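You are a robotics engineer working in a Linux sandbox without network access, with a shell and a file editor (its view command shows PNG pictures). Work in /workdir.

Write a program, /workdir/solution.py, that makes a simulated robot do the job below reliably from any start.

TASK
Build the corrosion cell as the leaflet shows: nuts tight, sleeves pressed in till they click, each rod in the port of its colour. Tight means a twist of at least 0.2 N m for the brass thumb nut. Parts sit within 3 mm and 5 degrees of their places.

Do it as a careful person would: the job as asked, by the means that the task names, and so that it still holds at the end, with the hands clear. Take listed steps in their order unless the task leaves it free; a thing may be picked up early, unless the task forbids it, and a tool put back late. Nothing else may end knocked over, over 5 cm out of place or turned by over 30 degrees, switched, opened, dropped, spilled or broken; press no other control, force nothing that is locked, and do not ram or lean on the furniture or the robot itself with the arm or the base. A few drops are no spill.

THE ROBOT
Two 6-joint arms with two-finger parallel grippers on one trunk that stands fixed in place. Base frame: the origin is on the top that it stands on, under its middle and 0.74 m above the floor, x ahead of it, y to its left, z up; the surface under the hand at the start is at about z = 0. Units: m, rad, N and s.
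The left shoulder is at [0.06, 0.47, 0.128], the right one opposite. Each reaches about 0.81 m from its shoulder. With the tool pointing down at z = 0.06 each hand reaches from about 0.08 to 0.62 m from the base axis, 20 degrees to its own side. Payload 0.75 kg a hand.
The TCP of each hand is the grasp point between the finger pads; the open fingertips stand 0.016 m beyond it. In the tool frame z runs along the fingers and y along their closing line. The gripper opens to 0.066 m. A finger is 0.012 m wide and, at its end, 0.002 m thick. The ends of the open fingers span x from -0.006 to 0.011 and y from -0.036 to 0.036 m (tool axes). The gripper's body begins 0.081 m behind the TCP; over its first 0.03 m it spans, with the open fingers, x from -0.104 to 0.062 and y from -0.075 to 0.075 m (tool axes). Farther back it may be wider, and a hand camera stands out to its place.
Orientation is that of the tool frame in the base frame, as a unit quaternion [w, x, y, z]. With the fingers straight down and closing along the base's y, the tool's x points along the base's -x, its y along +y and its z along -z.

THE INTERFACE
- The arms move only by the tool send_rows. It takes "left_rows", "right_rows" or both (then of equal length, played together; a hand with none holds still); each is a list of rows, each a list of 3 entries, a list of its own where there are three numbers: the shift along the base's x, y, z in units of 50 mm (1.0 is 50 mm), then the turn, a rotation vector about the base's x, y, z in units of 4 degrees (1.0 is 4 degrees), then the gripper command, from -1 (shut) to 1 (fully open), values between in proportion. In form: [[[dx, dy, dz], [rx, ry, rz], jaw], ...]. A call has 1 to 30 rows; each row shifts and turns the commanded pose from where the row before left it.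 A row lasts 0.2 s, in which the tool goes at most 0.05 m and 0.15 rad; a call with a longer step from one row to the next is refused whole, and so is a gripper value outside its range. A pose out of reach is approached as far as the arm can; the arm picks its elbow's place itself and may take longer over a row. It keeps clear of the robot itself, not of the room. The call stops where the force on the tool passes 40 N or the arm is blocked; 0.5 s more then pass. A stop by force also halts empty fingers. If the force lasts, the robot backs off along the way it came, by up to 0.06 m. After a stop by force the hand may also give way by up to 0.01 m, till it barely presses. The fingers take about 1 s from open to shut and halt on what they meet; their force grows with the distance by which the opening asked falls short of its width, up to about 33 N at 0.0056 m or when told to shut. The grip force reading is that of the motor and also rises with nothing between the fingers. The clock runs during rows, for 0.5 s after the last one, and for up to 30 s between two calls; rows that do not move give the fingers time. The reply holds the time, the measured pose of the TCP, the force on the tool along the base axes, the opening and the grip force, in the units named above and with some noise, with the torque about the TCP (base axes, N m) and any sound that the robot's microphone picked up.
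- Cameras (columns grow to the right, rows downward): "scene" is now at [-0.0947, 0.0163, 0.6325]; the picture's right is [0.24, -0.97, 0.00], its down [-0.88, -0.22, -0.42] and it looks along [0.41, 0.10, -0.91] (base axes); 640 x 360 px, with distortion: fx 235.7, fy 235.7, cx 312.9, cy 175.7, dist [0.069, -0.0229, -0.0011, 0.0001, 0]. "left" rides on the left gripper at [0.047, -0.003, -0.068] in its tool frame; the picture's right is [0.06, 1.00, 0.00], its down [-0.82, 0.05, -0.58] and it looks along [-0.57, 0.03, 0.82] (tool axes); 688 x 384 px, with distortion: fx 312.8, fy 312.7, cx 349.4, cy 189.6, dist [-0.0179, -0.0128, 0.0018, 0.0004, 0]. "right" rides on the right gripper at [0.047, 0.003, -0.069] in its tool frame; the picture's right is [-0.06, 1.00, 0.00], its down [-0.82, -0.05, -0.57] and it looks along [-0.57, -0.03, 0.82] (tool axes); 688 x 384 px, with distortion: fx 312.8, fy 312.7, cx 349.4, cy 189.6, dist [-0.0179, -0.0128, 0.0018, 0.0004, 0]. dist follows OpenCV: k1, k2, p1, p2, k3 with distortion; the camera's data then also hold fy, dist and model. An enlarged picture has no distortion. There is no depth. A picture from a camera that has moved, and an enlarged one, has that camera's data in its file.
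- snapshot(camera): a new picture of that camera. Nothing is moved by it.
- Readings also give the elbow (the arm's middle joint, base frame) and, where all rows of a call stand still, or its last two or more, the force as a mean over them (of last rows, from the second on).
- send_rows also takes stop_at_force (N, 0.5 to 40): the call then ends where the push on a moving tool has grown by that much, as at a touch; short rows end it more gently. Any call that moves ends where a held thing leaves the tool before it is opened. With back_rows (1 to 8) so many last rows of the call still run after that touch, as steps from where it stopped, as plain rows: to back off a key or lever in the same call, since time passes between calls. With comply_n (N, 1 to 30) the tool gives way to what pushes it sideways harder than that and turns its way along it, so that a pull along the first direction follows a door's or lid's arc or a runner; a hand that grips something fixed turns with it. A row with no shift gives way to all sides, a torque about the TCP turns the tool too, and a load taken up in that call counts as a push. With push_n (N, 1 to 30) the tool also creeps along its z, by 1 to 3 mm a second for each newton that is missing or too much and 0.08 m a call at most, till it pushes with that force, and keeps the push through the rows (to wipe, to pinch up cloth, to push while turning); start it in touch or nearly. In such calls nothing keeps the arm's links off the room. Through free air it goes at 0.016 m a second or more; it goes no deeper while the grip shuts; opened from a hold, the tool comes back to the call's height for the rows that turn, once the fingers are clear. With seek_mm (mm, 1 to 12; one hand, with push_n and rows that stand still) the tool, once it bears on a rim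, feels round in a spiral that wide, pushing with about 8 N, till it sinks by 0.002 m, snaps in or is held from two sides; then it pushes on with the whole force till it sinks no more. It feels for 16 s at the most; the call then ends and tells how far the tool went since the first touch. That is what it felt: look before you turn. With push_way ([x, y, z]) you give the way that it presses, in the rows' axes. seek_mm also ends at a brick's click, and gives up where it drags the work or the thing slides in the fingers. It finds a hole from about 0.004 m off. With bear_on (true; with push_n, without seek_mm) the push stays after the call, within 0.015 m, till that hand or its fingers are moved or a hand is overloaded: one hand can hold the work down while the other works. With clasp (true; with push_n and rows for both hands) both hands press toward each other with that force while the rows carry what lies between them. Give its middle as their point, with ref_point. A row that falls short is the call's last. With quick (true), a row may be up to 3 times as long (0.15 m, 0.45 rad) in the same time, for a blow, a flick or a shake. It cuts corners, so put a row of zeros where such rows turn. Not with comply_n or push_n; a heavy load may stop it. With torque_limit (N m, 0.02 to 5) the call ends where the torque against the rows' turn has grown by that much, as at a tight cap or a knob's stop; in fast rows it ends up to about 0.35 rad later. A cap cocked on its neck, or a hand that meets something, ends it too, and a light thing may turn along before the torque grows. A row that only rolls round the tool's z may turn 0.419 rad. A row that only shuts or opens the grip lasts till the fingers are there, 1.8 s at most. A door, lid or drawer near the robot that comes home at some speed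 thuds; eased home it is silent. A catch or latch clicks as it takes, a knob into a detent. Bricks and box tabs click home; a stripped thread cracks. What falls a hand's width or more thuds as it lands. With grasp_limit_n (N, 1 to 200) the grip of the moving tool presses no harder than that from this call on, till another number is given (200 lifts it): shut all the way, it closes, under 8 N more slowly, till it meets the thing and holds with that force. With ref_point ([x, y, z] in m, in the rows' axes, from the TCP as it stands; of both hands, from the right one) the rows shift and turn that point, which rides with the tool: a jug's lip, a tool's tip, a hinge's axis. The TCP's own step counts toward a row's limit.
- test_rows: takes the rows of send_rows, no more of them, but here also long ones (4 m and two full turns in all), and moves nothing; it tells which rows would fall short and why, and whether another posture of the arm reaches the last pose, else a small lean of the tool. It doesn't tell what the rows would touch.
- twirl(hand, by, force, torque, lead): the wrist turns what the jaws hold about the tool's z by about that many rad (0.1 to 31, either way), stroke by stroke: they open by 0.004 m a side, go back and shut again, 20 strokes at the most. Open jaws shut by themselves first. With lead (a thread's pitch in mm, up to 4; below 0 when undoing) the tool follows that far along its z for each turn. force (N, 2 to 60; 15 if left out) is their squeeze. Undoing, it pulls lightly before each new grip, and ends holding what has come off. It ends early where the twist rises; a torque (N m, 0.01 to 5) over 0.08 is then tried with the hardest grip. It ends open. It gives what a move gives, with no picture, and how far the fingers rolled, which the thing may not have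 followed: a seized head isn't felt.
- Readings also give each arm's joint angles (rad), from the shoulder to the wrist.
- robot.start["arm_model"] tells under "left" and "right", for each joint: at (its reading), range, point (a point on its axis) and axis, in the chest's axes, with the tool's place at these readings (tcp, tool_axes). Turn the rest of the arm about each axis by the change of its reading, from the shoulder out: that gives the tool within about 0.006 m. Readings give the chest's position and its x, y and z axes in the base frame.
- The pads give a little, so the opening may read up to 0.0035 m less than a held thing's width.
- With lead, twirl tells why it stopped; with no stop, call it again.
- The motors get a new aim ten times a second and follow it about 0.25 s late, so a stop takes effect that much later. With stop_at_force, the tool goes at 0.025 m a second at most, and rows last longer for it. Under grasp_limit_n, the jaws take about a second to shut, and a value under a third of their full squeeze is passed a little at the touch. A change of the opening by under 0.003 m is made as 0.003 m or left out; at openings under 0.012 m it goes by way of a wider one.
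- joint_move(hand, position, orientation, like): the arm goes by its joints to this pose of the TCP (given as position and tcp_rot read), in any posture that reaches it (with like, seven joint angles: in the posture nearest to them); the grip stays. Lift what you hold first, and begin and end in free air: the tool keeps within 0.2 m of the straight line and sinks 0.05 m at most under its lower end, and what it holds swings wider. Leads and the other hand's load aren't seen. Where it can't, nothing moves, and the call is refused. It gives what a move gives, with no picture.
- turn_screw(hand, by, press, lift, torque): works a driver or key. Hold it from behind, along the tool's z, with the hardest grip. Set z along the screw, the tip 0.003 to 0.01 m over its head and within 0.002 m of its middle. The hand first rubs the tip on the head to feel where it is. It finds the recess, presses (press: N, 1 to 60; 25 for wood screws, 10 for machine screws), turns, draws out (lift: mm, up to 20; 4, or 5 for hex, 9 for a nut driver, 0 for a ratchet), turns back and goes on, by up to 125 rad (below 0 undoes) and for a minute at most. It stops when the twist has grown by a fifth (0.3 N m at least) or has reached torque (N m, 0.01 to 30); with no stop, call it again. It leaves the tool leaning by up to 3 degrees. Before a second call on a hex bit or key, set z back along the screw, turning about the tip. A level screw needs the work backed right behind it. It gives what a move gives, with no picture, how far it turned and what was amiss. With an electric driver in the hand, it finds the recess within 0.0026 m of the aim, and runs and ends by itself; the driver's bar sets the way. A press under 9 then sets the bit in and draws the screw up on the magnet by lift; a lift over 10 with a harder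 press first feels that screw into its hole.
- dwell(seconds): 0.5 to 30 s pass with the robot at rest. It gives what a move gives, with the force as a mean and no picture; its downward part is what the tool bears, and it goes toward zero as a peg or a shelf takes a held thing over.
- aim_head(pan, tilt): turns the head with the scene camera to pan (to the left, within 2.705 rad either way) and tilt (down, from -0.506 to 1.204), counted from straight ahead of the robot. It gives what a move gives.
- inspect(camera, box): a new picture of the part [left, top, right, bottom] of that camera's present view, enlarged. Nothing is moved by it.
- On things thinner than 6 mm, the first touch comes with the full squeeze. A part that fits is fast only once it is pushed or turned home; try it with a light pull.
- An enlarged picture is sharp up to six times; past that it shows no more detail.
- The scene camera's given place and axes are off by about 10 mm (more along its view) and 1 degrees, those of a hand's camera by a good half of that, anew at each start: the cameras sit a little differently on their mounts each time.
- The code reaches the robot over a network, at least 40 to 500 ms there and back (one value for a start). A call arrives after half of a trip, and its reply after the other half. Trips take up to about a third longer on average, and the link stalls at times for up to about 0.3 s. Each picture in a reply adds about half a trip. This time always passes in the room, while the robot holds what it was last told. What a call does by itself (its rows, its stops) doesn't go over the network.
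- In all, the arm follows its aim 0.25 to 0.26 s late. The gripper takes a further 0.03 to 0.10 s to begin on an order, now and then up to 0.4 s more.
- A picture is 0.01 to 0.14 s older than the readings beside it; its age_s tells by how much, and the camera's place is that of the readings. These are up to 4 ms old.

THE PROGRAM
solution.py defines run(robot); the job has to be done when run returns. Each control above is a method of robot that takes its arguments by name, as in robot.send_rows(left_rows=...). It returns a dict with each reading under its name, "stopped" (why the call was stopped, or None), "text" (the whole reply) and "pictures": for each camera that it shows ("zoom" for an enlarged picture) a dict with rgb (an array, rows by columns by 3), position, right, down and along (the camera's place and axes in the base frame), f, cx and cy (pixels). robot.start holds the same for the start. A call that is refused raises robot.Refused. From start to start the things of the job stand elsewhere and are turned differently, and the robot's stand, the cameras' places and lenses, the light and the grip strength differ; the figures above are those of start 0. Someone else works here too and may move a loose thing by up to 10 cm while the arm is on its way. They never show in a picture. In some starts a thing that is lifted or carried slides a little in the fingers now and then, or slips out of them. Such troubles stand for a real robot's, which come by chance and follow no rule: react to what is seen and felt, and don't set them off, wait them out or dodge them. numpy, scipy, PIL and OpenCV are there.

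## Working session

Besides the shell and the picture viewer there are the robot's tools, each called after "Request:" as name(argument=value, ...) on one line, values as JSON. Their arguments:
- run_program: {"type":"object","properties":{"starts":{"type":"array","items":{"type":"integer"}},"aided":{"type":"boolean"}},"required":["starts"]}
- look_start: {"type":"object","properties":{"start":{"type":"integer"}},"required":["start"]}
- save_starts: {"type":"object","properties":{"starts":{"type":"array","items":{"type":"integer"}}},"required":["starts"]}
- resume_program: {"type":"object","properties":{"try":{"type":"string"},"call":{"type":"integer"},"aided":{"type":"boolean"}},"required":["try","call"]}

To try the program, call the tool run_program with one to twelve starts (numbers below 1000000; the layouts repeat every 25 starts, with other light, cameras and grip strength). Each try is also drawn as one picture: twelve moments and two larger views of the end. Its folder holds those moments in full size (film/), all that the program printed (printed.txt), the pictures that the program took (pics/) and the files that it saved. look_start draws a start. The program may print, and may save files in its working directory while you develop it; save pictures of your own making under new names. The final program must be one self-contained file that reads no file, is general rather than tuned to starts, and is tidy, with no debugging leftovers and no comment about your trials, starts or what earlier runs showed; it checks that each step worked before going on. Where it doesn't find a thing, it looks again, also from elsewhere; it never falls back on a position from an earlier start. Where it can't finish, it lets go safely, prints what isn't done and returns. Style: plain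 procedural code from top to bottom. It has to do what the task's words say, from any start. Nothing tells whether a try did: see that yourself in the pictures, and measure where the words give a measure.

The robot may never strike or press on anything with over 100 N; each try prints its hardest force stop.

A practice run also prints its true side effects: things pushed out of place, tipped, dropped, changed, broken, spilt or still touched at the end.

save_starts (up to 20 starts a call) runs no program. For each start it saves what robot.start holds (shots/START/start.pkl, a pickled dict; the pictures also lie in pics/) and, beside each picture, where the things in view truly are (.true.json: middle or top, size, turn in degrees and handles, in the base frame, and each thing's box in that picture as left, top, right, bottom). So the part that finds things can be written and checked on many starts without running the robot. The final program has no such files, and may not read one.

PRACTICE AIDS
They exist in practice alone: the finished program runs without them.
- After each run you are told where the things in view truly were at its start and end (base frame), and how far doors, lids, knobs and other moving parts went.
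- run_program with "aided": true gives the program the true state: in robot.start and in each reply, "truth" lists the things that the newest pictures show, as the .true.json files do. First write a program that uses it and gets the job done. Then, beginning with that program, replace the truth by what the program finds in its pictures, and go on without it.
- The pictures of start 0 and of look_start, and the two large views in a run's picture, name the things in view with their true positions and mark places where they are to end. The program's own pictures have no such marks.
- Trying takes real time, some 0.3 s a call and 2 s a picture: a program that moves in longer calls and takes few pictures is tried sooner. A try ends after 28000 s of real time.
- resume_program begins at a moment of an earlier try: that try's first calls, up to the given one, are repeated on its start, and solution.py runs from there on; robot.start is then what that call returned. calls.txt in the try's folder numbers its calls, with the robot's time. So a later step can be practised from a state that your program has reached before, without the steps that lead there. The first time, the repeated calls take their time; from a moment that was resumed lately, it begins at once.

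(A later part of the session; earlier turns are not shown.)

```bash
cd /workdir && cat src/c_vision.py src/d_motion.py
```

```text
# ---------------------------------------------------------------- pictures

def given_pose(picture):
    u, _, v = np.linalg.svd(np.c_[picture["right"], picture["down"], picture["along"]])
    return pose(picture["position"], u @ v)


def make_view(picture, camera):
    """A picture with its lens and the pose of its camera."""
    return {"rgb": cv2.GaussianBlur(picture["rgb"].astype(np.float32), (0, 0), 0.7), "camera": camera,
            "f": np.array([picture["f"], picture.get("fy", picture["f"])]),
            "centre": np.array([picture["cx"], picture["cy"]]),
            "dist": np.array(picture.get("dist", np.zeros(5)), float),
            "size": np.array(picture["rgb"].shape[1::-1]), "hidden": None}


def mosaic(tiles, camera, f=950.0):
    """One view made of enlarged pictures that were taken from the same place."""
    corners = np.array([(np.array(c) - (t["cx"], t["cy"])) / t["f"] * f for t in tiles
                        for c in ((0, 0), t["rgb"].shape[1::-1])])
    centre, size = -corners.min(0), np.ptp(corners, axis=0).astype(int)
    total = np.zeros((size[1], size[0], 4), np.float32)
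    for t in tiles:
        s = f / t["f"]
        M = np.array([[s, 0, centre[0] - s * t["cx"]], [0, s, centre[1] - s * t["cy"]]])
        layers = np.dstack([t["rgb"], np.ones(t["rgb"].shape[:2])]).astype(np.float32)
        tile = cv2.warpAffine(layers, M, tuple(size.tolist()))
        both = (tile[..., 3] > 0.99) & (total[..., 3] > 0.99)
        if both.any():
            tile[..., :3] *= (total[both][:, :3] / total[both][:, 3:]).mean(0) / tile[both][:, :3].mean(0)
        total += tile
    picture = {"rgb": total[..., :3] / np.maximum(total[..., 3:], 1e-3), "f": f, "cx": centre[0], "cy": centre[1]}
    return dict(make_view(picture, camera), hidden=(total[..., 3] < 0.5).astype(np.uint8))


def project(view, points):
    """Pixels of points; those far outside the lens's field land far outside the picture."""
    X = (np.asarray(points, float) - view["camera"][:3, 3]) @ view["camera"][:3, :3]
    n = X[..., :2] / np.maximum(X[..., 2:], 0.003)
    x, y, k = n[..., 0], n[..., 1], view["dist"]
    r2 = np.minimum(x * x + y * y, 3.0)
    s = 1 + r2 * (k[0] + r2 * (k[1] + r2 * k[4]))
    xy = np.clip(x * y, -3, 3)
    bent = np.stack([x * s + 2 * k[2] * xy + k[3] * (r2 + 2 * np.minimum(x * x, 3)),
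                     y * s + 2 * k[3] * xy + k[2] * (r2 + 2 * np.minimum(y * y, 3))], -1)
    return np.where(X[..., 2:] > 0.003, view["centre"] + view["f"] * bent, -1e4)


def on_plane(view, pixels, z):
    """Where the rays through these pixels meet the level plane at height z."""
    K = np.array([[view["f"][0], 0, view["centre"][0]], [0, view["f"][1], view["centre"][1]], [0, 0, 1]])
    n = cv2.undistortPoints(np.array(pixels, float).reshape(-1, 1, 2), K, view["dist"]).reshape(-1, 2)
    rays = np.c_[n, np.ones(len(n))] @ view["camera"][:3, :3].T
    eye = view["camera"][:3, 3]
    return eye + rays * ((z - eye[2]) / np.minimum(rays[:, 2], -1e-3))[:, None]


def sample(image, pixels):
    m = np.clip(pixels, -50, 5000).astype(np.float32)
    shape = m.shape[:-1]
    m = m.reshape(-1, shape[-1], 2)
    out = cv2.remap(image, m, None, cv2.INTER_LINEAR, borderMode=cv2.BORDER_REPLICATE)
    return out.reshape(shape + image.shape[2:])


def in_sight(view, pixels, margin=3):
    ok = ((pixels > margin) & (pixels < view["size"] - 1 - margin)).all(-1)
    if view["hidden"] is not None:
        i = np.clip(pixels, 0, view["size"] - 1).astype(int)
        ok &= view["hidden"][i[..., 1], i[..., 0]] == 0
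    return ok


# ---------------------------------------------------------------- fitting edge models
# A model has rims (x, y, z, radius), flanks (x, y, z0, z1, radius) of upright
# cylinders, and solids (x, y, z0, z1, radius) that hide what lies behind them.

def blocked(solids, points, eye):
    """Which points are hidden from the eye by one of these upright cylinders."""
    out = np.zeros(len(points), bool)
    d = eye - points
    dz = np.where(abs(d[:, 2]) < 1e-9, 1e-9, d[:, 2])
    flat = np.maximum((d[:, :2] ** 2).sum(1), 1e-12)
    for x, y, z0, z1, radius in solids:
        a, b = (z0 + 0.3 * MM - points[:, 2]) / dz, (z1 - 0.3 * MM - points[:, 2]) / dz
        first, last = np.maximum(np.minimum(a, b), 0), np.minimum(np.maximum(a, b), 1)
        to = np.array([x, y]) - points[:, :2]
        t = np.clip((to * d[:, :2]).sum(1) / flat, first, np.maximum(first, last))
        out |= (first < last) & (np.linalg.norm(to - t[:, None] * d[:, :2], axis=1) < radius - 0.15 * MM)
    return out


def outline(model, T, view, others=(), spacing=3.0):
    """Visible edge points of a model at pose T: points, tangents (both in its frame) and edge numbers."""
    eye = apply(inverse(T), view["camera"][:3, 3])
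    step = spacing * length(eye - (0, 0, model["middle"])) / view["f"][0]
    points, tangents, numbers = [], [], []
    for x, y, z, radius in model["rims"]:
        a = np.linspace(0, 2 * math.pi, int(np.clip(2 * math.pi * radius / step, 16, 160)), endpoint=False)
        points.append(np.c_[x + radius * np.cos(a), y + radius * np.sin(a), np.full(len(a), z)])
        tangents.append(np.c_[-np.sin(a), np.cos(a), 0 * a])
        numbers.append(np.full(len(a), len(numbers)))
    for x, y, z0, z1, radius in model["flanks"]:
        toward = math.atan2(eye[1] - y, eye[0] - x)
        spread = math.acos(min(1.0, radius / max(math.hypot(eye[0] - x, eye[1] - y), 1e-6)))
        z = np.linspace(z0, z1, int(np.clip((z1 - z0) / step, 4, 30)) if spread > 0.3 else 0)
        both = [np.c_[np.tile(np.add((x, y), polar(radius, toward + s * spread)), (len(z), 1)), z] for s in (1, -1)]
        points.append(np.vstack(both))
        tangents.append(np.repeat([UP, -UP], len(z), axis=0))
        numbers.append(np.full(2 * len(z), len(numbers)))
    points, tangents, numbers = np.vstack(points), np.vstack(tangents), np.concatenate(numbers)
    ok = ~blocked(model["solids"], points, eye) & in_sight(view, project(view, apply(T, points)))
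    for solids, S in others:
        wider = [(x, y, z0 - MM, z1 + MM, r + MM) for x, y, z0, z1, r in solids]
        ok &= ~blocked(wider, apply(inverse(S) @ T, points), apply(inverse(S), view["camera"][:3, 3]))
    return points[ok], tangents[ok], numbers[ok]


def edge_normals(view, T, points, tangents):
    pixels = project(view, apply(T, points))
    along = project(view, apply(T, points + 1e-4 * tangents)) - pixels
    normals = np.c_[along[:, 1], -along[:, 0]]
    return pixels, normals / np.maximum(np.linalg.norm(normals, axis=1), 1e-9)[:, None]


def find_edges(view, pixels, normals, reach):
    """Offset and contrast of the clearest edge near each pixel, along its normal."""
    t = np.arange(-reach - 1, reach + 1.01, 0.5)
    profile = sample(view["rgb"], pixels[:, None] + normals[:, None] * t[:, None])
    level = profile.mean((1, 2))[:, None]
    slope = np.linalg.norm(profile[:, 3:] - profile[:, :-3], axis=2) / np.sqrt(level / 100 + 0.15)
    t = t[:-3] + 0.75
    peak = np.zeros_like(slope)
    peak[:, 1:-1] = slope[:, 1:-1] * (slope[:, 1:-1] >= slope[:, 2:]) * (slope[:, 1:-1] > slope[:, :-2])
    i = np.clip((np.sqrt(peak) / (1 + (t / reach) ** 2)).argmax(1), 1, len(t) - 2)
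    k = np.arange(len(pixels))
    a, b, c = slope[k, i - 1], slope[k, i], slope[k, i + 1]
    return t[i] + 0.25 * np.clip((a - c) / np.minimum(a - 2 * b + c, -1e-6), -1, 1), peak[k, i]


def fit_edges(views, edges_of, guess, doubt, reach, faint=6.0):
    """Moves a pose from the guess till the edges lie on the pictures' edges.

    doubt is the guess's spread along and about its own axes, reach the widest
    search in metres. Returns the pose, the share of edge points that were met
    and the pose's covariance.
    """
    doubt = np.maximum(np.array(doubt, float), 1e-7)
    T, share, weight = guess, 0.0, np.diag(1 / doubt ** 2)
    for part in (1.0, 1.0, 0.6, 0.35, 0.2, 0.1, 0.0, 0.0):
        rows, offsets, trust, scales = [], [], [], []
        for view in views:
            points, tangents = edges_of(T, view)[:2]
            if len(points) < 6:
                continue
            distance = length(apply(T, points.mean(0)) - view["camera"][:3, 3])
            window = max(2.0, part * reach * view["f"][0] / distance)
            pixels, normals = edge_normals(view, T, points, tangents)
            offset, contrast = find_edges(view, pixels, normals, window)
            rows.append(np.stack([((project(view, apply(nudged(T, 1e-5 * e), points)) - pixels) * normals).sum(1)
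                                  for e in np.eye(6)], 1) / 1e-5)
            offsets.append(offset)
            trust.append(np.clip(contrast / faint - 0.5, 0, 1))
            scales.append(np.full(len(points), window / 3))
        if not rows:
            return guess, 0.0, np.diag(doubt ** 2)
        J, offset, trust, scale = np.vstack(rows), *map(np.concatenate, (offsets, trust, scales))
        back, x = difference(T, guess), np.zeros(6)
        for widen in (3, 2, 1, 1, 1):
            w = trust / (1 + ((offset - J @ x) / (scale * widen)) ** 2) ** 2 / (3 * scale) ** 2
            weight = J.T @ (J * w[:, None]) + np.diag(1 / doubt ** 2)
            x = np.linalg.solve(weight, J.T @ (w * offset) + back / doubt ** 2)
        T = nudged(T, x)
        share = float(((abs(offset - J @ x) < 1.0) & (trust > 0.3)).mean()) * min(1.0, len(offset) / 30)
    return T, share, np.linalg.inv(weight)


def fit_model(views, model, guess, doubt, reach, others=()):
    return fit_edges(views, lambda T, view: outline(model, T, view, others), guess, doubt, reach, model["faint"])


def evidence(view, model, T, others):
    """How many edge points a model at T explains, beyond what clutter would; those out of sight count against it."""
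    points, tangents, _ = outline(model, T, view, others)
    if len(points) < 12:
        return 0.0
    pixels, normals = edge_normals(view, T, points, tangents)
    aside = max(4, 1.5 * MM * view["f"][0] / length(apply(T, points.mean(0)) - view["camera"][:3, 3]))
    offsets, contrasts = np.stack([find_edges(view, pixels + normals * d, normals, 2.5) for d in (0, aside, -aside)], 1)
    met = (abs(offsets) < 1.2) * np.clip(contrasts / (2 * model["faint"]), 0, 1)
    whole = len(outline(model, T, dict(view, hidden=None, centre=view["centre"] + 2000, size=view["size"] + 4000))[0])
    return float(((1, -0.25, -0.25) @ met - 0.4).sum()) - 0.12 * (whole - len(points))


def edge_scores(view, model, T, shifts, blur, others=()):
    """How well the model's edges meet the picture's when it is shifted by each of these."""
    points, tangents, _ = outline(model, T, view, others)
    if len(points) < 12:
        return np.zeros(len(shifts))
    some = np.linspace(0, len(points) - 1, min(len(points), 110)).astype(int)
    normals = edge_normals(view, T, points[some], tangents[some])[1]
    pixels = project(view, apply(T, points[some]) + shifts[:, None])
    low = np.clip(pixels.min((0, 1)) - 4 * blur, 0, view["size"] - 8).astype(int)
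    high = np.clip(pixels.max((0, 1)) + 4 * blur, low + 8, view["size"]).astype(int)
    soft = np.sqrt(cv2.GaussianBlur(view["rgb"][low[1]:high[1], low[0]:high[0]], (0, 0), blur) + 15) * 20
    du, dv = (sample(cv2.Sobel(soft, cv2.CV_32F, *d) / 8 * blur * 2.5, pixels - low) for d in ((1, 0), (0, 1)))
    across = np.linalg.norm(du * normals[:, :1] + dv * normals[:, 1:], axis=2)
    along = np.linalg.norm(du * normals[:, 1:] - dv * normals[:, :1], axis=2)
    seen = in_sight(view, pixels)
    return (np.tanh((across - along) / (2 * model["faint"])) * seen).sum(1) / np.maximum(seen.sum(1), 0.7 * len(some))


def search_model(view, model, guess, radius, doubt, others=(), alternatives=(), count=4):
    """Fits of a model at the best matching places within a radius of the guess or its alternatives, the best first."""
    distance = length(apply(guess, (0, 0, model["middle"])) - view["camera"][:3, 3])
    step = max(radius / 45, 0.8 * MM, 1.5 * distance / view["f"][0])
    ticks = np.arange(-int(radius / step), int(radius / step) + 1) * step
    shifts = np.array([(x, y, 0) for x in ticks for y in ticks if math.hypot(x, y) <= radius])
    blur, starts = max(1.0, 0.6 * step * view["f"][0] / distance), []
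    for T in (guess, *alternatives):
        scores = edge_scores(view, model, T, shifts, blur, others)
        for _ in range(count):
            i = scores.argmax()
            starts.append((scores[i], shifted(T, shifts[i])))
            scores[np.linalg.norm(shifts - shifts[i], axis=1) < 3 * step] = -1
    starts.sort(key=lambda start: -start[0])
    fits = [fit_model([view], model, T, doubt, 2 * step + doubt[2] / 2, others) for _, T in starts[:count]]
    return sorted(fits, key=lambda fit: -fit[1])


# ---------------------------------------------------------------- moving

ENCODER_STEP = 2 * math.pi / 4096
DITHER = (1.6, -1.4, 1.2, -1.0, 0.8, -0.5, 0.0)
SHOULDER_JOINT = np.eye(6)[1]
STIFFNESS = np.array([43, 240, 210, 10, 30, 9])     # of the joints, in N m/rad
SMALL_PARTS = 0.018         # a route keeps above this height, for parts that have not been seen


class Trouble(Exception):
    """A step did not work out as planned."""


def new_arm(robot, side, things, sounds):
    arm = {"robot": robot, "side": side, "things": things, "sounds": sounds, "opening": FULL_OPENING, "load": None,
           "hold": None, "grip": None, "base": np.eye(4), "offsets": np.zeros(6), "mount": CAMERA_MOUNT[side], "parked": False,
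           "fingers": CAMERA_MOUNT[side], "sightings": [], "bias": np.zeros(6), "drift": np.zeros(3)}
    take_reply(arm, robot.start)
    lose_command(arm)
    return arm


def listen(arm, reply):
    for line in reply["text"].splitlines():
        if "heard" in line:
            arm["sounds"] += re.findall(r"snap|click|pop", line)
    return reply


def clicks(arm):
    """How many push fits have been heard to click home and not to pop out again."""
    return len(arm["sounds"]) - 2 * arm["sounds"].count("pop")


def take_reply(arm, reply):
    side = arm["side"]
    q = np.array(reply[side + "_joint angles"])[[0, 1, 3, 4, 5, 6]]
    arm["q"] = np.round(q / ENCODER_STEP) * ENCODER_STEP * ((-1, 1, 1, -1, 1, -1) if side == "left" else 1)
    arm["width"] = reply[side + "_gripper_width"]
    arm["force"] = np.array(reply[side + "_ft_force"])
    arm["reply"] = reply
    return listen(arm, reply)


def hand_at(arm, q=None):
    """Where the hand truly is at these joint readings (the latest, if none are given)."""
    return arm["base"] @ forward(arm["side"], (arm["q"] if q is None else q) + arm["offsets"])


def camera_at(arm, q=None):
    return hand_at(arm, q) @ arm["mount"]


def joints_for(arm, T):
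    """The joint readings that put the hand at T; None if the arm cannot take them."""
    q = backward(arm["side"], inverse(arm["base"]) @ T)
    if q is None or (q < JOINT_LOW).any() or (q > JOINT_HIGH).any():
        return None
    rail = apply(T, RAIL) - SHOULDER[arm["side"]]
    if ((np.hypot(rail[:, 0], rail[:, 1]) < KEEP_OUT) & (rail[:, 2] < 0.05)).any():
        return None
    return q - arm["offsets"]


def need_joints(arm, T):
    q = joints_for(arm, T)
    if q is None:
        raise Trouble("a pose is out of the %s arm's reach" % arm["side"])
    return q


def strain(q):
    """How awkward a posture is: nearly stretched, twisted or close to a joint's end."""
    return (6 * max(0, 0.8 - q[2]) ** 2 + 25 * max(0, 0.56 - q[2]) + 0.3 * q[3] ** 2 + 0.02 * q[5] ** 2
            + 8 * max(0, abs(q[5]) - 2.8) + 8 * max(0, q[4] - 2.05) + 3 * max(0, 0.6 - q[4])
            + 6 * max(0, q[2] - 2.65) + 4 * max(0, -1.3 - q[1]))


def leverage(q):
    """The lever, in m, with which the arm's weight bears on its shoulder."""
    return (rot_y(q[1]) @ UPPER_ARM)[0] + 0.62 * FOREARM * math.sin(q[1] + q[2])


def friction(q):
    """How far each joint trails its command, in rad."""
    return np.array([2.5, 3.3 + 35 * abs(leverage(q)), 8, 3.3, 4.5, 2]) * 0.001


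def command_for(arm, q):
    """The pose to command so that the sagging joints come to rest at q."""
    return forward(arm["side"], q - arm["bias"] - np.array([0, 68 * leverage(q) - 2, 6, 0, 2.5, 0]) * 0.001)


def lose_command(arm):
    """After a stop the arm holds about the pose that it stood in, but its command is not known exactly."""
    arm["aim"], arm["command"], arm["sure"] = arm["q"].copy(), command_for(arm, arm["q"]), False


def regain_command(arm):
    """Sets the commanded pose outright, in free air."""
    side, arm["bias"] = arm["side"], np.zeros(6)
    T = command_for(arm, arm["aim"])
    x, y, z, w = Rotation.from_matrix(T[:3, :3]).as_quat().tolist()
    try:
        reply = arm["robot"].joint_move(hand=side, position=T[:3, 3].tolist(), orientation=[w, x, y, z],
                                        like=list(arm["reply"][side + "_joint angles"]))
        arm["sure"] = not take_reply(arm, reply)["stopped"]
    except arm["robot"].Refused:
        pass
    arm["command"] = T


def rows_between(poses, opening):
    """Rows that lead through these poses."""
    rows, jaw = [], float(np.clip(2 * opening / FULL_OPENING - 1, -1, 1))
    for A, B in zip(poses, poses[1:]):
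        shift, turn = B[:3, 3] - A[:3, 3], rot_log(B[:3, :3] @ A[:3, :3].T)
        rolls = length(shift) < 1e-9 and length(np.cross(turn, A[:3, 2])) < 1e-9
        n = max(1, math.ceil(max(length(shift) / 0.048, length(turn) / (0.41 if rolls else 0.145))))
        rows += [[np.round(shift / n / 0.05, 7).tolist(), np.round(turn / n / (4 * DEG), 7).tolist(), jaw]] * n
    return rows


def play(arm, path, **options):
    """Runs the joints through a path, a row for each step. Returns why it stopped, or None."""
    commands = [arm["command"]] + [command_for(arm, q) for q in path]
    rows, arm["parked"] = rows_between(commands, arm["opening"]), False
    for i in range(0, len(rows), 30):
        reply = take_reply(arm, arm["robot"].send_rows(**{arm["side"] + "_rows": rows[i:i + 30]}, **options))
        if reply["stopped"] or "push_n" in options or "out of reach" in reply["text"]:
            lose_command(arm)
            return reply["stopped"]
    arm["aim"], arm["command"] = np.array(path[-1]), commands[-1]
    return None


def play_freely(arm, path):
    stopped = play(arm, path)
    if stopped:
        raise Trouble("the %s arm was stopped on its way: %s" % (arm["side"], stopped))


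def set_opening(arm, opening, **options):
    arm["opening"] = opening
    return play(arm, [arm["aim"]], **options)


def shut(arm, force=200):
    set_opening(arm, 0.0, grasp_limit_n=force)


def roll(arm, to, step=0.4, **options):
    """Turns the last joint alone."""
    start = arm["aim"][5]
    angles = np.linspace(start, to, 1 + math.ceil(abs(to - start) / step + 1e-6))
    return play(arm, [np.r_[arm["aim"][:5], a] for a in angles], **options)


def learn_sag(arm, gain):
    """Takes over a share of the gap between the joints' readings and what the command should give."""
    gap = gain * (arm["q"] - arm["aim"])
    arm["aim"], arm["bias"] = arm["aim"] + gap, arm["bias"] + gap


def against_friction(start, path):
    """The path with each joint led by its friction while it moves, and centred again at the end."""
    steps = np.diff(np.vstack([start] + list(path)), axis=0)
    lead = friction(path[-1]) * np.tanh(steps * len(path) / 0.002)
    return list(np.array(path) + lead) + [path[-1] + lead[-1], path[-1]]


def straight_path(arm, A, B, step):
    shift, turn = B[:3, 3] - A[:3, 3], rot_log(B[:3, :3] @ A[:3, :3].T)
    n = max(1, math.ceil(max(length(shift) / step, length(turn) / (step * 5))))
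    return [need_joints(arm, pose(A[:3, 3] + shift * t, rot_exp(turn * t) @ A[:3, :3]))
            for t in np.arange(1, n + 1) / n]


def glide(arm, T, step=0.012):
    """Moves the hand straight to T."""
    play_freely(arm, against_friction(arm["aim"], straight_path(arm, hand_at(arm, arm["aim"]), T, step)))


def lift(arm, height):
    """Raises the hand from where it stands: straight while the arm reaches, and the rest at the shoulder."""
    T = hand_at(arm)
    straight = next(h for h in np.linspace(height, 0, 9) if h == 0 or joints_for(arm, raised(T, h)) is not None)
    if straight > 0:
        glide(arm, raised(T, straight), 0.01)
    if straight < height:
        play_freely(arm, [arm["aim"] - SHOULDER_JOINT * (height - straight) * t for t in (0.7, 1.4, 2.1)])


def settle(arm, T, level=1.0 * MM, height=1.5 * MM, tries=4):
    """Corrects the hand till it reads as being at T."""
    for attempt in range(tries):
        error = hand_at(arm)[:3, 3] - T[:3, 3]
        if length(error[:2]) < level and abs(error[2]) < height:
            return
        learn_sag(arm, 0.9 if attempt == 0 else 0.6)
        glide(arm, T)


def balls_of(arm):
    balls = hand_points(max(arm["opening"], arm["width"]))
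    return balls if arm["load"] is None else np.vstack([balls, load_points(arm["load"]["kind"], arm["grip"])])


def ways_up(arm, q, gap):
    """Ever longer chains of postures that rise from q: straight where that is clear, else aslant or at the shoulder."""
    chains = [[q]]
    for height in (0.04, 0.04, 0.05, 0.06, 0.07):
        last = chains[-1][-1]
        sideways = [(0, 0)] + [polar(0.4 * height, a) for a in np.arange(6) * math.pi / 3]
        ups = [joints_for(arm, shifted(hand_at(arm, last), (x, y, height))) for x, y in sideways]
        ups = [up for up in ups if up is not None and up[2] > 0.45 and abs(up - last).max() < 0.8]
        ups.append(last + (0, -0.12, 0, 0, min(0.1, max(0, 2.12 - last[4])), 0))
        rooms = [min(0.025, gap(up), 0.006 + gap((last + up) / 2), 0.009 + gap((3 * last + up) / 4)) for up in ups]
        chains.append(chains[-1] + [next(up for up, room in zip(ups, rooms) if room > max(rooms) - 0.003)])
    return chains


def route(arm, goal):
    """Joint waypoints to the goal that keep clear of everything, by way of raised poses where needed."""
    side, start, balls = arm["side"], arm["aim"], balls_of(arm)
    tubes, boxes = obstacles(arm["things"], [arm["load"]])
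    around = np.vstack([tubes, (0, 0, -1, SMALL_PARTS, 9, -1)]), boxes
    gap = lambda q: clearance(side, q, hand_at(arm, q), balls, around)
    ends = [(hand_at(arm, q)[:3, 3], min(gap(q), 0.015) - 0.002) for q in (start, goal)]

    @functools.cache
    def is_clear(a, b, margin):
        a, b = np.array(a), np.array(b)
        n = 2 + int(length((b - a) * (0.6, 0.6, 0.45, 0.2, 0.22, 0.11)) / 0.012)
        for t in sorted(np.arange(1, n + 1) / n, key=lambda t: (t * 7.3) % 1):
            q = a + (b - a) * t
            p = hand_at(arm, q)[:3, 3]
            if gap(q) < min([margin] + [g + 0.15 * max(0, length(p - e) - 0.02) for e, g in ends]):
                return False
        return True

    ups, downs = ways_up(arm, start, gap), ways_up(arm, goal, gap)
    for across, rising in ((0.022, 0.022), (0.022, 0.008), (0.022, 0.0), (0.01, 0.0), (0.003, -0.003)):
        for i, j in sorted(np.ndindex(6, 6), key=lambda ij: (sum(ij), abs(ij[0] - ij[1]))):
            way = ups[i] + downs[j][::-1]
            legs = [(tuple(a), tuple(b)) for a, b in zip(way, way[1:])]
            if is_clear(*legs.pop(i), across) and all(is_clear(*leg, rising) for leg in legs):
                note('route',across,rising,(i,j,[round(gap(q)*1e3) for q in way])) if rising<0.02 else 0
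                return way
    raise Trouble("the %s arm finds no clear way" % side)


def travel_joints(arm, goal):
    """Goes to a posture by a clear route, easing in and out."""
    way = np.array(route(arm, goal))
    marks = [0.0]
    for a, b in zip(way, way[1:]):
        A, B = forward(arm["side"], a), forward(arm["side"], b)
        marks.append(marks[-1] + max(1e-6, length(B[:3, 3] - A[:3, 3]) / 0.04, abs(b - a).max() / 0.14))
    n = math.ceil(marks[-1] * (1.0 if arm["load"] is None else 1.3)) + 3
    pace = np.minimum(1.0, np.minimum(np.arange(1, n + 1), np.arange(n, 0, -1)) / 3)
    at = np.cumsum(pace) / pace.sum() * marks[-1]
    path = np.stack([np.interp(at, marks, way[:, j]) for j in range(6)], 1)
    shake = [goal + (friction(goal) + 0.0015) * a for a in DITHER[2:]]
    if arm["sure"]:
        play_freely(arm, list(path[:-1]) + shake)
    else:
        play_freely(arm, path)
        regain_command(arm)
        play_freely(arm, shake)
    learn_sag(arm, 0.8)


def travel(arm, T):
    park(arm["other"])
    travel_joints(arm, need_joints(arm, T))


def park(arm):
    """Lifts the arm out of the other's way and of the scene camera's view."""
    if not arm["parked"]:
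        travel_joints(arm, np.array([0.55 if arm["side"] == "left" else -0.55, -0.35, 1.5, 0.0, 1.75, 0.0]))
        arm["parked"] = True
```

```bash
cd /workdir && cat src/e_look.py src/f_find.py
```

```text
# ---------------------------------------------------------------- the hand cameras

UPRIGHT = 0.004                 # how far, in rad, a standing part may seem to lean to a calibrated camera
LOOK = np.array([-0.31, 0.0, 0.951])    # the line of sight, in the tool's axes, that stays clear of the fingers


def finger_mask(view, hand, opening):
    mask = np.zeros(view["size"][::-1], np.uint8)
    for s in (1, -1):
        corners = [(x * MM, s * (y * MM + opening / 2), (16 - h) * MM) for h in (0, 20, 40, 58)
                   for x in finger_section(h)[:2] for y in finger_section(h)[2:]]
        pixels = np.clip(project(view, apply(hand, corners)), -4000, 4000)
        cv2.fillConvexPoly(mask, cv2.convexHull(pixels.astype(np.int32)), 1)
    return cv2.dilate(mask, np.ones((3, 3), np.uint8), iterations=2 + int(view["f"][0] / 300))


def zoom_box(view, points, least):
    """The box of a camera's whole picture that holds these points, at least `least` pixels wide."""
    pixels = np.clip(project(view, points), 0, view["size"])
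    shape = view["size"] / view["size"][0]
    span = min(view["size"][0], max(least, *((np.ptp(pixels, axis=0) + 16) / shape))) * shape
    corner = np.clip((pixels.min(0) + pixels.max(0) - span) / 2, 0, view["size"] - span)
    return [int(v) for v in (*corner, *(corner + span))]


def look(arm, points=None):
    """A calibrated view from the hand's camera, enlarged on these points if some are given."""
    side, robot = arm["side"], arm["robot"]
    box = None
    if points is not None:
        box = zoom_box(make_view(robot.start["pictures"][side], camera_at(arm)), points, 120)
    if box is None or box[2] - box[0] > 600:
        picture = listen(arm, robot.snapshot(camera=side))["pictures"][side]
    else:
        picture = listen(arm, robot.inspect(camera=side, box=box))["pictures"]["zoom"]
    q = backward(side, given_pose(picture) @ inverse(CAMERA_MOUNT[side]))
    if q is not None and abs(q - arm["q"]).max() < 0.03:
        arm["q"] = q
    view = make_view(picture, camera_at(arm))
    view["q"] = arm["q"]
    view["hidden"] = finger_mask(view, hand_at(arm), arm["width"])
    return view


def extent(kind, T, margin=0.0):
    """The corners of a box round a part."""
    r, top = MODELS[kind]["radius"] + margin, MODELS[kind]["top"]
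    return apply(T, [polar(r, a) + (z,) for a in np.arange(8) * math.pi / 4 for z in (0, top)])


def finger_edges(opening):
    t = np.linspace(0.08, 0.95, 16)[:, None]
    lines = [(edge + (0, opening / 2, 0)) * (1, s, 1) for s in (1, -1) for edge in FINGER_EDGES]
    return (np.vstack([a + (b - a) * t for a, b in lines]),
            np.vstack([np.tile((b - a) / length(b - a), (len(t), 1)) for a, b in lines]))


def calibrate_fingers(arm):
    """Finds the fingers in the hand's own camera, which sits differently on its mount each time."""
    side, views = arm["side"], []
    for opening in (0.02, FULL_OPENING):
        set_opening(arm, opening)
        picture = arm["robot"].inspect(camera=side, box=[170, 90, 530, 290])["pictures"]["zoom"]
        views.append(dict(make_view(picture, CAMERA_MOUNT[side]), edges=finger_edges(arm["width"])))
    guesses = [pose(CAMERA_MOUNT[side][:3, :3] @ (u, v, 0)) for u in (0, -0.007, 0.007) for v in (0, -0.007, 0.007)]
    T, share, _ = max((fit_edges(views, lambda T, view: view["edges"], guess, [0.007] * 3 + [0.012] * 3, 0.006, 12)
                       for guess in guesses), key=lambda fit: fit[1])
    if share < 0.6:
        return False
    arm["mount"] = arm["fingers"] = inverse(T) @ CAMERA_MOUNT[side]
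    return True


def robust_fit(misfit, x, priors):
    """Gauss-Newton steps on residuals in units of their spread; large ones, but for the priors, count less."""
    for _ in range(3):
        r = misfit(x)
        J = np.stack([(misfit(x + 1e-5 * e) - r) / 1e-5 for e in np.eye(len(x))], 1)
        w = np.ones(len(r))
        for _ in range(5):
            step = np.linalg.lstsq(J * w[:, None], -r * w, rcond=None)[0]
            w[priors:] = (1 + ((r + J @ step)[priors:] / 2.5) ** 2) ** -0.5
        x = x + step
    return x


def calibrate_arm(arm):
    """Fits the joints' offsets and the camera's mount to all sightings of large parts so far."""
    side, sightings = arm["side"], arm["sightings"]
    marks = {s["mark"]: inverse(arm["base"]) @ camera_at(arm, s["q"]) @ s["seen"] for s in sightings}
    spread = np.array([0.001, 0.006, 0.008, 0.04, 0.04, 0.04, 0.002, 0.001, 0.003, 0.005, 0.008, 0.005])

    def unpack(x):
        places = {mark: upright(T[0, 3] + d[0], T[1, 3] + d[1], 0, yaw_of(T) + d[2])
                  for (mark, T), d in zip(marks.items(), x[12:].reshape(-1, 3))}
        return x[:6], nudged(np.eye(4), x[6:12]) @ arm["fingers"], places

    def misfit(x):
        offsets, mount, places = unpack(x)
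        return np.concatenate([x[:12] / spread] + [
            s["weight"] @ difference(s["seen"], inverse(forward(side, s["q"] + offsets) @ mount)
                                     @ raised(places[s["mark"]], s["z"])) for s in sightings])

    x = np.r_[arm["offsets"], difference(np.eye(4), arm["mount"] @ inverse(arm["fingers"])), np.zeros(3 * len(marks))]
    arm["offsets"], arm["mount"], places = unpack(robust_fit(misfit, x, 12))
    return {mark: arm["base"] @ T for mark, T in places.items()}


def add_sighting(arm, view, T, covariance, mark, z=0.0):
    floor = np.diag([0.2 * MM] * 3 + [0.001] * 3) ** 2
    arm["sightings"].append({"q": view["q"], "seen": inverse(view["camera"]) @ T, "mark": mark, "z": z,
                             "weight": np.linalg.inv(np.linalg.cholesky(covariance + floor))})
    return calibrate_arm(arm)[mark]


def viewpoint(arm, target, distance, heading=0.0, pitch=0.0, margin=0.02):
    """A clear pose that has the camera look at a point, with about this heading (from the arm's own) and pitch."""
    side, balls, around = arm["side"], balls_of(arm), obstacles(arm["things"], [arm["load"]])
    wishes = [(abs(turn) + 2.5 * abs(lean) + 12 * far, turn, lean, far)
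              for turn in np.arange(-9, 9) * 20 * DEG for lean in np.arange(-3, 5) * 10 * DEG for far in (0, 0.04, 0.09)]
    best = None
    for cost, turn, lean, far in sorted(wishes):
        if best is not None and cost >= best[0]:
            break
        R = tool_axes(bearing(side, target) + heading + turn, pitch + lean)
        T = pose(target - R @ (LOOK * (distance + far) + CAMERA_MOUNT[side][:3, 3]), R)
        q = joints_for(arm, T)
        if q is not None and (best is None or cost + strain(q) < best[0]):
            if clearance(side, q, T, balls, around) > margin:
                best = (cost + strain(q), T)
    if best is None:
        raise Trouble("the %s arm finds no place to look from" % side)
    return best[1]


def screens(things, part):
    """The things near a part that may hide some of it."""
    return [(MODELS[t["kind"]]["solids"], t["pose"]) for t in things
            if t is not part and t["kind"] in MODELS and t["pose"] is not None and apart(t["pose"], part["pose"]) < 0.2]


# ---------------------------------------------------------------- finding the parts in a view

BENCH = (-0.04, 0.68, -0.62, 0.64)      # the part of the bench within the arms' reach: least and most x and y
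CELL = 2 * MM                           # the pixel of a map of the bench
SURE = {"jar": 0.45, "nut": 0.5}       # the share of a model's edges that has to be met, where it is not 0.7

# Hue and its spread in degrees, least and most saturation, least and most value.
COLOURS = {
    "bench": (139, 9, 0.14, 0.3, 0.5, 1.3), "glass": (140, 22, 0.09, 0.42, 0.45, 1.3),
    "steel": (185, 29, 0.06, 0.3, 0.4, 1.15), "white": (0, 180, 0, 0.135, 0.95, 9), "black": (0, 180, 0, 0.14, 0, 0.62),
    "brass": (48, 22, 0.13, 1, 0.25, 9), "orange": (15, 8, 0.45, 1, 0.5, 9), "red": (3, 9, 0.5, 1, 0.35, 9),
    "yellow": (50, 9, 0.6, 1, 0.5, 9), "green": (131, 14, 0.45, 1, 0.3, 9), "blue": (216, 14, 0.4, 1, 0.3, 9),
    "purple": (268, 20, 0.28, 1, 0.3, 9)}

# How a part looks from above: the colours that it may show, and in mm at which height and between which radii.
SPOTS = {"stand": (["steel"], 14, 0, 77), "gasket": (["orange"], 8, 43, 57), "lid": (["white"], 10, 48, 78),
         "nut": (["brass", "white"], 10, 5, 13), "sleeve": (["black"], 14, 0, 10),
         **{colour + " rod": ([colour], 8, 0, 9) for colour, _ in PORTS}}


def painted(view, colour):
    """Which pixels have a colour, with the light set such that the green bench looks as usual."""
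    if "hsv" not in view:
        few = view["rgb"][::4, ::4].reshape(-1, 3)
        green = few[(few[:, 1] > 1.08 * few[:, 0]) & (few[:, 1] > few[:, 2]) & (few[:, 1] > 45)]
        bench = np.median(green, axis=0) if len(green) > 200 else np.array([150.0, 185.0, 160.0])
        view["hsv"] = cv2.cvtColor((view["rgb"] / bench * (0.81, 1.0, 0.87)).astype(np.float32), cv2.COLOR_RGB2HSV)
    hue, spread, s0, s1, v0, v1 = COLOURS[colour]
    h, s, v = cv2.split(view["hsv"])
    return ((abs((h - hue + 180) % 360 - 180) <= spread) & (s >= s0) & (s <= s1) & (v >= v0) & (v <= v1)).astype(np.float32)


def bench_map(view, layer, z):
    """A layer of the picture laid out on the level plane at height z; zero where that is out of sight."""
    x, y = np.meshgrid(np.arange(*BENCH[:2], CELL), np.arange(*BENCH[2:], CELL))
    pixels = project(view, np.dstack([x, y, np.full(x.shape, z)]))
    return sample(layer, pixels) * in_sight(view, pixels)


def map_place(score):
    row, column = np.unravel_index(score.argmax(), score.shape)
    return np.array([BENCH[0] + column * CELL, BENCH[2] + row * CELL])


def kernel_axes(reach, yaw=0.0):
    ticks = np.arange(-int(reach / CELL), int(reach / CELL) + 1) * CELL
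    x, y = np.meshgrid(ticks, ticks)
    return x * math.cos(yaw) + y * math.sin(yaw), y * math.cos(yaw) - x * math.sin(yaw)


def mean_under(layer, kernel):
    kernel = kernel.astype(np.float32) / np.count_nonzero(kernel)
    return cv2.filter2D(layer, -1, kernel, borderType=cv2.BORDER_CONSTANT)


def colour_score(view, name, foot):
    """A map of how well a part's colour fills its shape and not the ring round it."""
    colours, z, hole, radius = SPOTS[name]
    r = np.hypot(*kernel_axes((1.3 * radius + 10) * MM)) / MM
    body, ring = (r >= hole) & (r <= radius), (r > 1.15 * radius + 4) & (r <= 1.3 * radius + 10)
    seen = bench_map(view, np.ones(view["size"][::-1], np.float32), foot + z * MM)
    layers = [bench_map(view, painted(view, colour), foot + z * MM) for colour in colours]
    return np.max([mean_under(layer, body) / np.maximum(mean_under(seen, body), 0.6)
                   - mean_under(layer, ring) / np.maximum(mean_under(seen, ring), 0.3) for layer in layers], axis=0)


def glass_score(view):
    """A map of how clearly the bench darkens inside the two rims of a jar."""
    x, y = kernel_axes(0.056)
    rim = (abs(np.hypot(x, y) - 0.05) < 0.0025) / 0.05
    shade, score = np.log(cv2.GaussianBlur(view["rgb"][..., 0], (0, 0), 1) + 10), 0
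    for z in (0.001, 0.081):
        level = cv2.GaussianBlur(bench_map(view, shade, z), (0, 0), 0.8)
        dx, dy = (cv2.Sobel(level, cv2.CV_32F, *d) / 8 for d in ((1, 0), (0, 1)))
        weight = cv2.erode(bench_map(view, painted(view, "glass"), z), np.ones((5, 5))) / np.hypot(np.hypot(dx, dy), 0.012)
        score = score + (mean_under(dx * weight, x * rim) + mean_under(dy * weight, y * rim)) / 2
    return score


def spots(view, name, count, foot):
    """The places where a part of this name may be, the clearest first."""
    score, radius = (glass_score(view), 50) if name == "jar" else (colour_score(view, name, foot), SPOTS[name][3])
    places = []
    while len(places) < count and score.max() > 0.2:
        places.append(map_place(score))
        row, column = np.unravel_index(score.argmax(), score.shape)
        cv2.circle(score, (int(column), int(row)), int(1.35 * radius * MM / CELL), 0, -1)
    return places


def likely_turns(view, kind, T):
    """How a keyed part may be turned: the lid by the colours of its ports, the stand by its studs."""
    turns = np.arange(120) * 3 * DEG
    poses = [T @ upright(0, 0, 0, turn) for turn in turns]
    if kind == "lid":
        ring = np.array([polar(11, a) + (0,) for a in np.arange(8) * math.pi / 4])
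        scores = sum(sample(painted(view, colour), project(view, [apply(P, (port + ring) * MM) for P in poses])).sum(1)
                     for colour, port in PORTS[1:])
        return [turns[np.convolve(np.tile(scores, 3), np.hanning(7), "same")[120:240].argmax()]]
    studs = dict(MODELS[kind], rims=MODELS[kind]["rims"][2:])
    scores = np.array([edge_scores(view, studs, P, np.zeros((1, 3)), 1.5)[0] for P in poses])
    best = turns[scores.argmax()]
    return [best + a * DEG for a in (0, 110, 125, -110, -125)]


def fit_part(view, kind, guess, radius, lean, others=()):
    """Fits a standing part within a radius of a guess, however it is turned. Returns pose, share and covariance."""
    model, keyed = MODELS[kind], kind in KEYED
    doubt = [0.004, 0.004, 0.3 * lean, lean, lean, 0.05 if keyed else 0]
    plain = dict(model, rims=model["rims"][:2], flanks=[]) if keyed else model
    fit = search_model(view, plain, guess, radius, doubt, others)[0]
    if not keyed:
        return fit
    fits = [fit_model([view], model, fit[0] @ upright(0, 0, 0, turn), doubt, 0.004, others)
            for turn in likely_turns(view, kind, fit[0])]
    return max(fits, key=lambda fit: fit[1])


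def find_parts(view, kind, count, things, foot=0.0):
    """Poses of up to so many parts of one kind that stand where nothing is known to be."""
    model, found = MODELS[kind], []
    taken = [(t["pose"], MODELS[t["kind"]]["radius"]) for t in things if t["kind"] in MODELS and t["pose"] is not None]
    for place in spots(view, kind, count + (14 if model["radius"] < 0.02 else 3), foot):
        guess = upright(*place, foot)
        T, share, _ = fit_part(view, kind, guess, 0.006 + 0.25 * model["radius"], 0.025, screens(things, {"pose": guess}))
        note('  spot',kind,place*1e3,fmt(T),'%.2f'%share)
        middle = on_plane(view, project(view, apply(T, (0, 0, model["middle"]))), foot + model["middle"])[0]
        T = upright(*middle[:2], foot, yaw_of(T))
        if share > SURE.get(kind, 0.7) and all(apart(T, P) > 0.75 * (model["radius"] + radius) for P, radius in taken):
            found.append(T)
            taken.append((T, model["radius"]))
        if len(found) == count:
            break
    return found


def best_placing(score_of, yaws, least):
    scores = [(score.max(), map_place(score), yaw) for yaw in yaws for score in [score_of(yaw)]]
    best, place, yaw = max(scores, key=lambda entry: entry[0])
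    note('  placing',place*1e3,yaw/DEG,'%.2f'%best)
    return upright(*place, 0, yaw) if best > least else None


def find_leaflet(view):
    """The middle of the leaflet's lower edge; its x points behind the leaflet."""
    paper, bench = (bench_map(view, painted(view, colour), 0.0) for colour in ("white", "bench"))

    def score_of(yaw):
        x, y = kernel_axes(0.26, yaw)
        sheet = (x > 0) & (x < 0.03) & (abs(y) < 0.215)
        return mean_under(paper - bench, sheet) - mean_under(paper, (abs(x) < 0.03) & (abs(y) < 0.255) & ~sheet)

    return best_placing(score_of, np.arange(-15, 16) * 2 * DEG, 0.15)


def cap_map(view, colour):
    """Where a rod with a cap of this colour seems to stand in the rack."""
    layer = bench_map(view, painted(view, colour), HANDLING[rod_kind(colour)]["height"] + 0.005)
    return mean_under(layer, np.hypot(*kernel_axes(0.01)) < 0.009)


def find_rack(view):
    """The rack's pose, from its dark body and the row of caps above it."""
    caps = np.max([cap_map(view, colour) for colour in {colour for colour, _ in PORTS}], axis=0)
    dark = bench_map(view, painted(view, "black"), 0.04)

    def score_of(yaw):
        x, y = kernel_axes(0.17, yaw)
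        slots = np.min([np.hypot(x, y - slot) for slot in RACK_SLOTS], axis=0) < 0.004
        body, ends = (abs(x) < 0.02) & (abs(y) < 0.138), (abs(x) < 0.02) & (abs(abs(y) - 0.155) < 0.01)
        return mean_under(caps, slots) + mean_under(dark, body) - 0.5 * mean_under(dark, ends)

    return best_placing(score_of, np.arange(-45, 45) * 2 * DEG, 0.7)


def find_rods(view, rack, rods):
    """Gives those of the rods whose colour shows above a slot of the rack their pose."""
    places = apply(rack, [(0, slot, 0.042 - RACK_DEPTH) for slot in RACK_SLOTS])
    cells = ((places[:, :2] - (BENCH[0], BENCH[2])) / CELL)[None]
    match = np.array([sample(cv2.dilate(cap_map(view, rod["colour"]), np.ones((9, 9))), cells)[0] for rod in rods])
    note('  rods',match.max(1))
    for i, j in zip(*linear_sum_assignment(-match * [[1.0 if rod["pose"] is None else 1.1] for rod in rods])):
        if match[i, j] > 0.3:
            rods[i]["pose"] = pose(places[j])


def tube_points(tubes):
    return [[np.add((x, y), polar(radius + MM, a)).tolist() + [z] for a in np.arange(16) * math.pi / 8 for z in (z0, z1)]
            for x, y, z0, z1, radius, _ in tubes]


def hiding(view, things):
    """The view with the robot's feet and these things blanked out, but for what shows through the jar."""
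    shapes = tube_points(ROBOT_FEET)
    for thing in things:
        T, kind = thing["pose"], thing["kind"]
        if T is None or kind == "jar":
            continue
        if kind == "leaflet":
            shapes.append(apply(T, [(x, y, z) for x, z in ((0, 0), (0.17, 0.27)) for y in (-0.22, 0.22)]))
        elif kind == "rack":
            shapes.append(apply(T, lattice(-0.021, 0.021, -0.14, 0.14, 0, 0.043, 1)))
        else:
            shapes += [apply(T, points) for points in tube_points(MODELS[kind]["tubes"])]
    hidden = np.zeros(view["size"][::-1], np.uint8) if view["hidden"] is None else view["hidden"].copy()
    for points in shapes:
        pixels = project(view, points)
        pixels = np.clip(pixels[pixels[:, 0] > -1e4], -4000, 6000)
        if len(pixels) > 2:
            cv2.fillConvexPoly(hidden, cv2.convexHull(pixels.astype(np.int32)), 1)
    return dict(view, hidden=hidden)


def take_stock(things, view, whole=True):
    """Looks in a view, of the whole bench or of a part of it, for the things that have no pose; the large ones first."""
    leaflet, rack, mark = the(things, "leaflet"), the(things, "rack"), cell_mark(things)
    if leaflet["pose"] is None:
        leaflet["pose"] = find_leaflet(view)
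    for kind in ("lid", "cell", "gasket", "rod", "jar") + (("nut", "sleeve") if whole else ()):
        lost = [thing for thing in ([mark] if kind == "cell" else loose(things, kind)) if thing["pose"] is None]
        if lost and kind == "rod":
            before_leaflet = hiding(view, [thing for thing in things if thing["kind"] in ("stand", "lid")])
            found = find_rack(before_leaflet) if whole or rack["pose"] is None else None
            rack["pose"] = rack["pose"] if found is None else found
            if rack["pose"] is not None:
                standing = [rod for rod in loose(things, "rod") if rod["pose"] is None or not fallen(rod["pose"])]
                find_rods(before_leaflet, rack["pose"], standing)
        elif lost:
            foot = mark["seat"][2, 3] if kind == "cell" else 0.0
            for thing, T in zip(lost, find_parts(hiding(view, things), lost[0]["kind"], len(lost), things, foot)):
                set_pose(things, thing, T)


# ---------------------------------------------------------------- small parts that may have fallen

LEVELS = np.array([0, 15.4, 42, 104]) * MM      # of the bench, the stand's foot, the rack and the lid
LEAST_EVIDENCE, CLEAR_EVIDENCE = 24, 45

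# How a part may come to rest: its tilt in degrees, in how many directions, and how much that is favoured.
LIES = [(0, 1, 1.0), (180, 1, 1.0), (90, 24, 1.0), (25, 8, 0.85), (155, 8, 0.85)]
ROD_LIES = [(88, 36, 1.0), (75, 36, 1.0), (100, 36, 1.0), (60, 36, 0.85)]


def stray_places(view, part, things):
    """The places, on the bench or on other things, where a patch of a small part's colour shows in a view."""
    view = hiding(view, [thing for thing in things if thing["kind"] in SMALL + ("leaflet",)])
    places = np.array([(*spot, level) for level in LEVELS for spot in spots(view, part["name"], 8, level)]).reshape(-1, 3)
    ring = np.array([polar(0.03, a) + (0,) for a in HEADINGS])
    on_bench = lambda place: sample(painted(view, "bench"), project(view, place + ring)[None]).mean() > 0.3
    return [place for place, gap in zip(places, distances(places + 0.008 * UP, obstacles(things)))
            if gap > -0.002 and (on_bench(place) if place[2] == 0 else gap < 0.014)
            and abs(place[1]) < 0.585 and min(length((place - foot)[:2]) for foot in SHOULDER.values()) > 0.118]


def fit_any_way(view, kind, place, radius, others):
    """Fits a small part that stands or lies near a place. Returns the evidence for it, its pose and its share."""
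    model, fits = MODELS[kind], []
    for tilt, count, favour in ROD_LIES if "rod" in kind else LIES:
        guess, *more = [resting(kind, rot_z(a) @ rot_y(tilt * DEG), place) for a in np.arange(count) * 2 * math.pi / count]
        lean, starts = (0.15, 6) if more else (0.02, 3)
        for T, share, _ in search_model(view, model, guess, radius, [0.004] * 3 + [lean, lean, 0], others, more, starts):
            afloat = np.clip(100 * (abs(LEVELS - lowest(kind, T)).min() - 2 * MM), 0, 0.4)
            fits.append((evidence(view, model, T, others) * favour * (1 - afloat), T, share))
    note('  any way',[(round(e),round(s,2),round(tilt_of(T)/DEG),round(lowest(kind,T)*1e3)) for e,T,s in sorted(fits,key=lambda f:-f[0])[:5]])
    return max(fits, key=lambda fit: fit[0])
```

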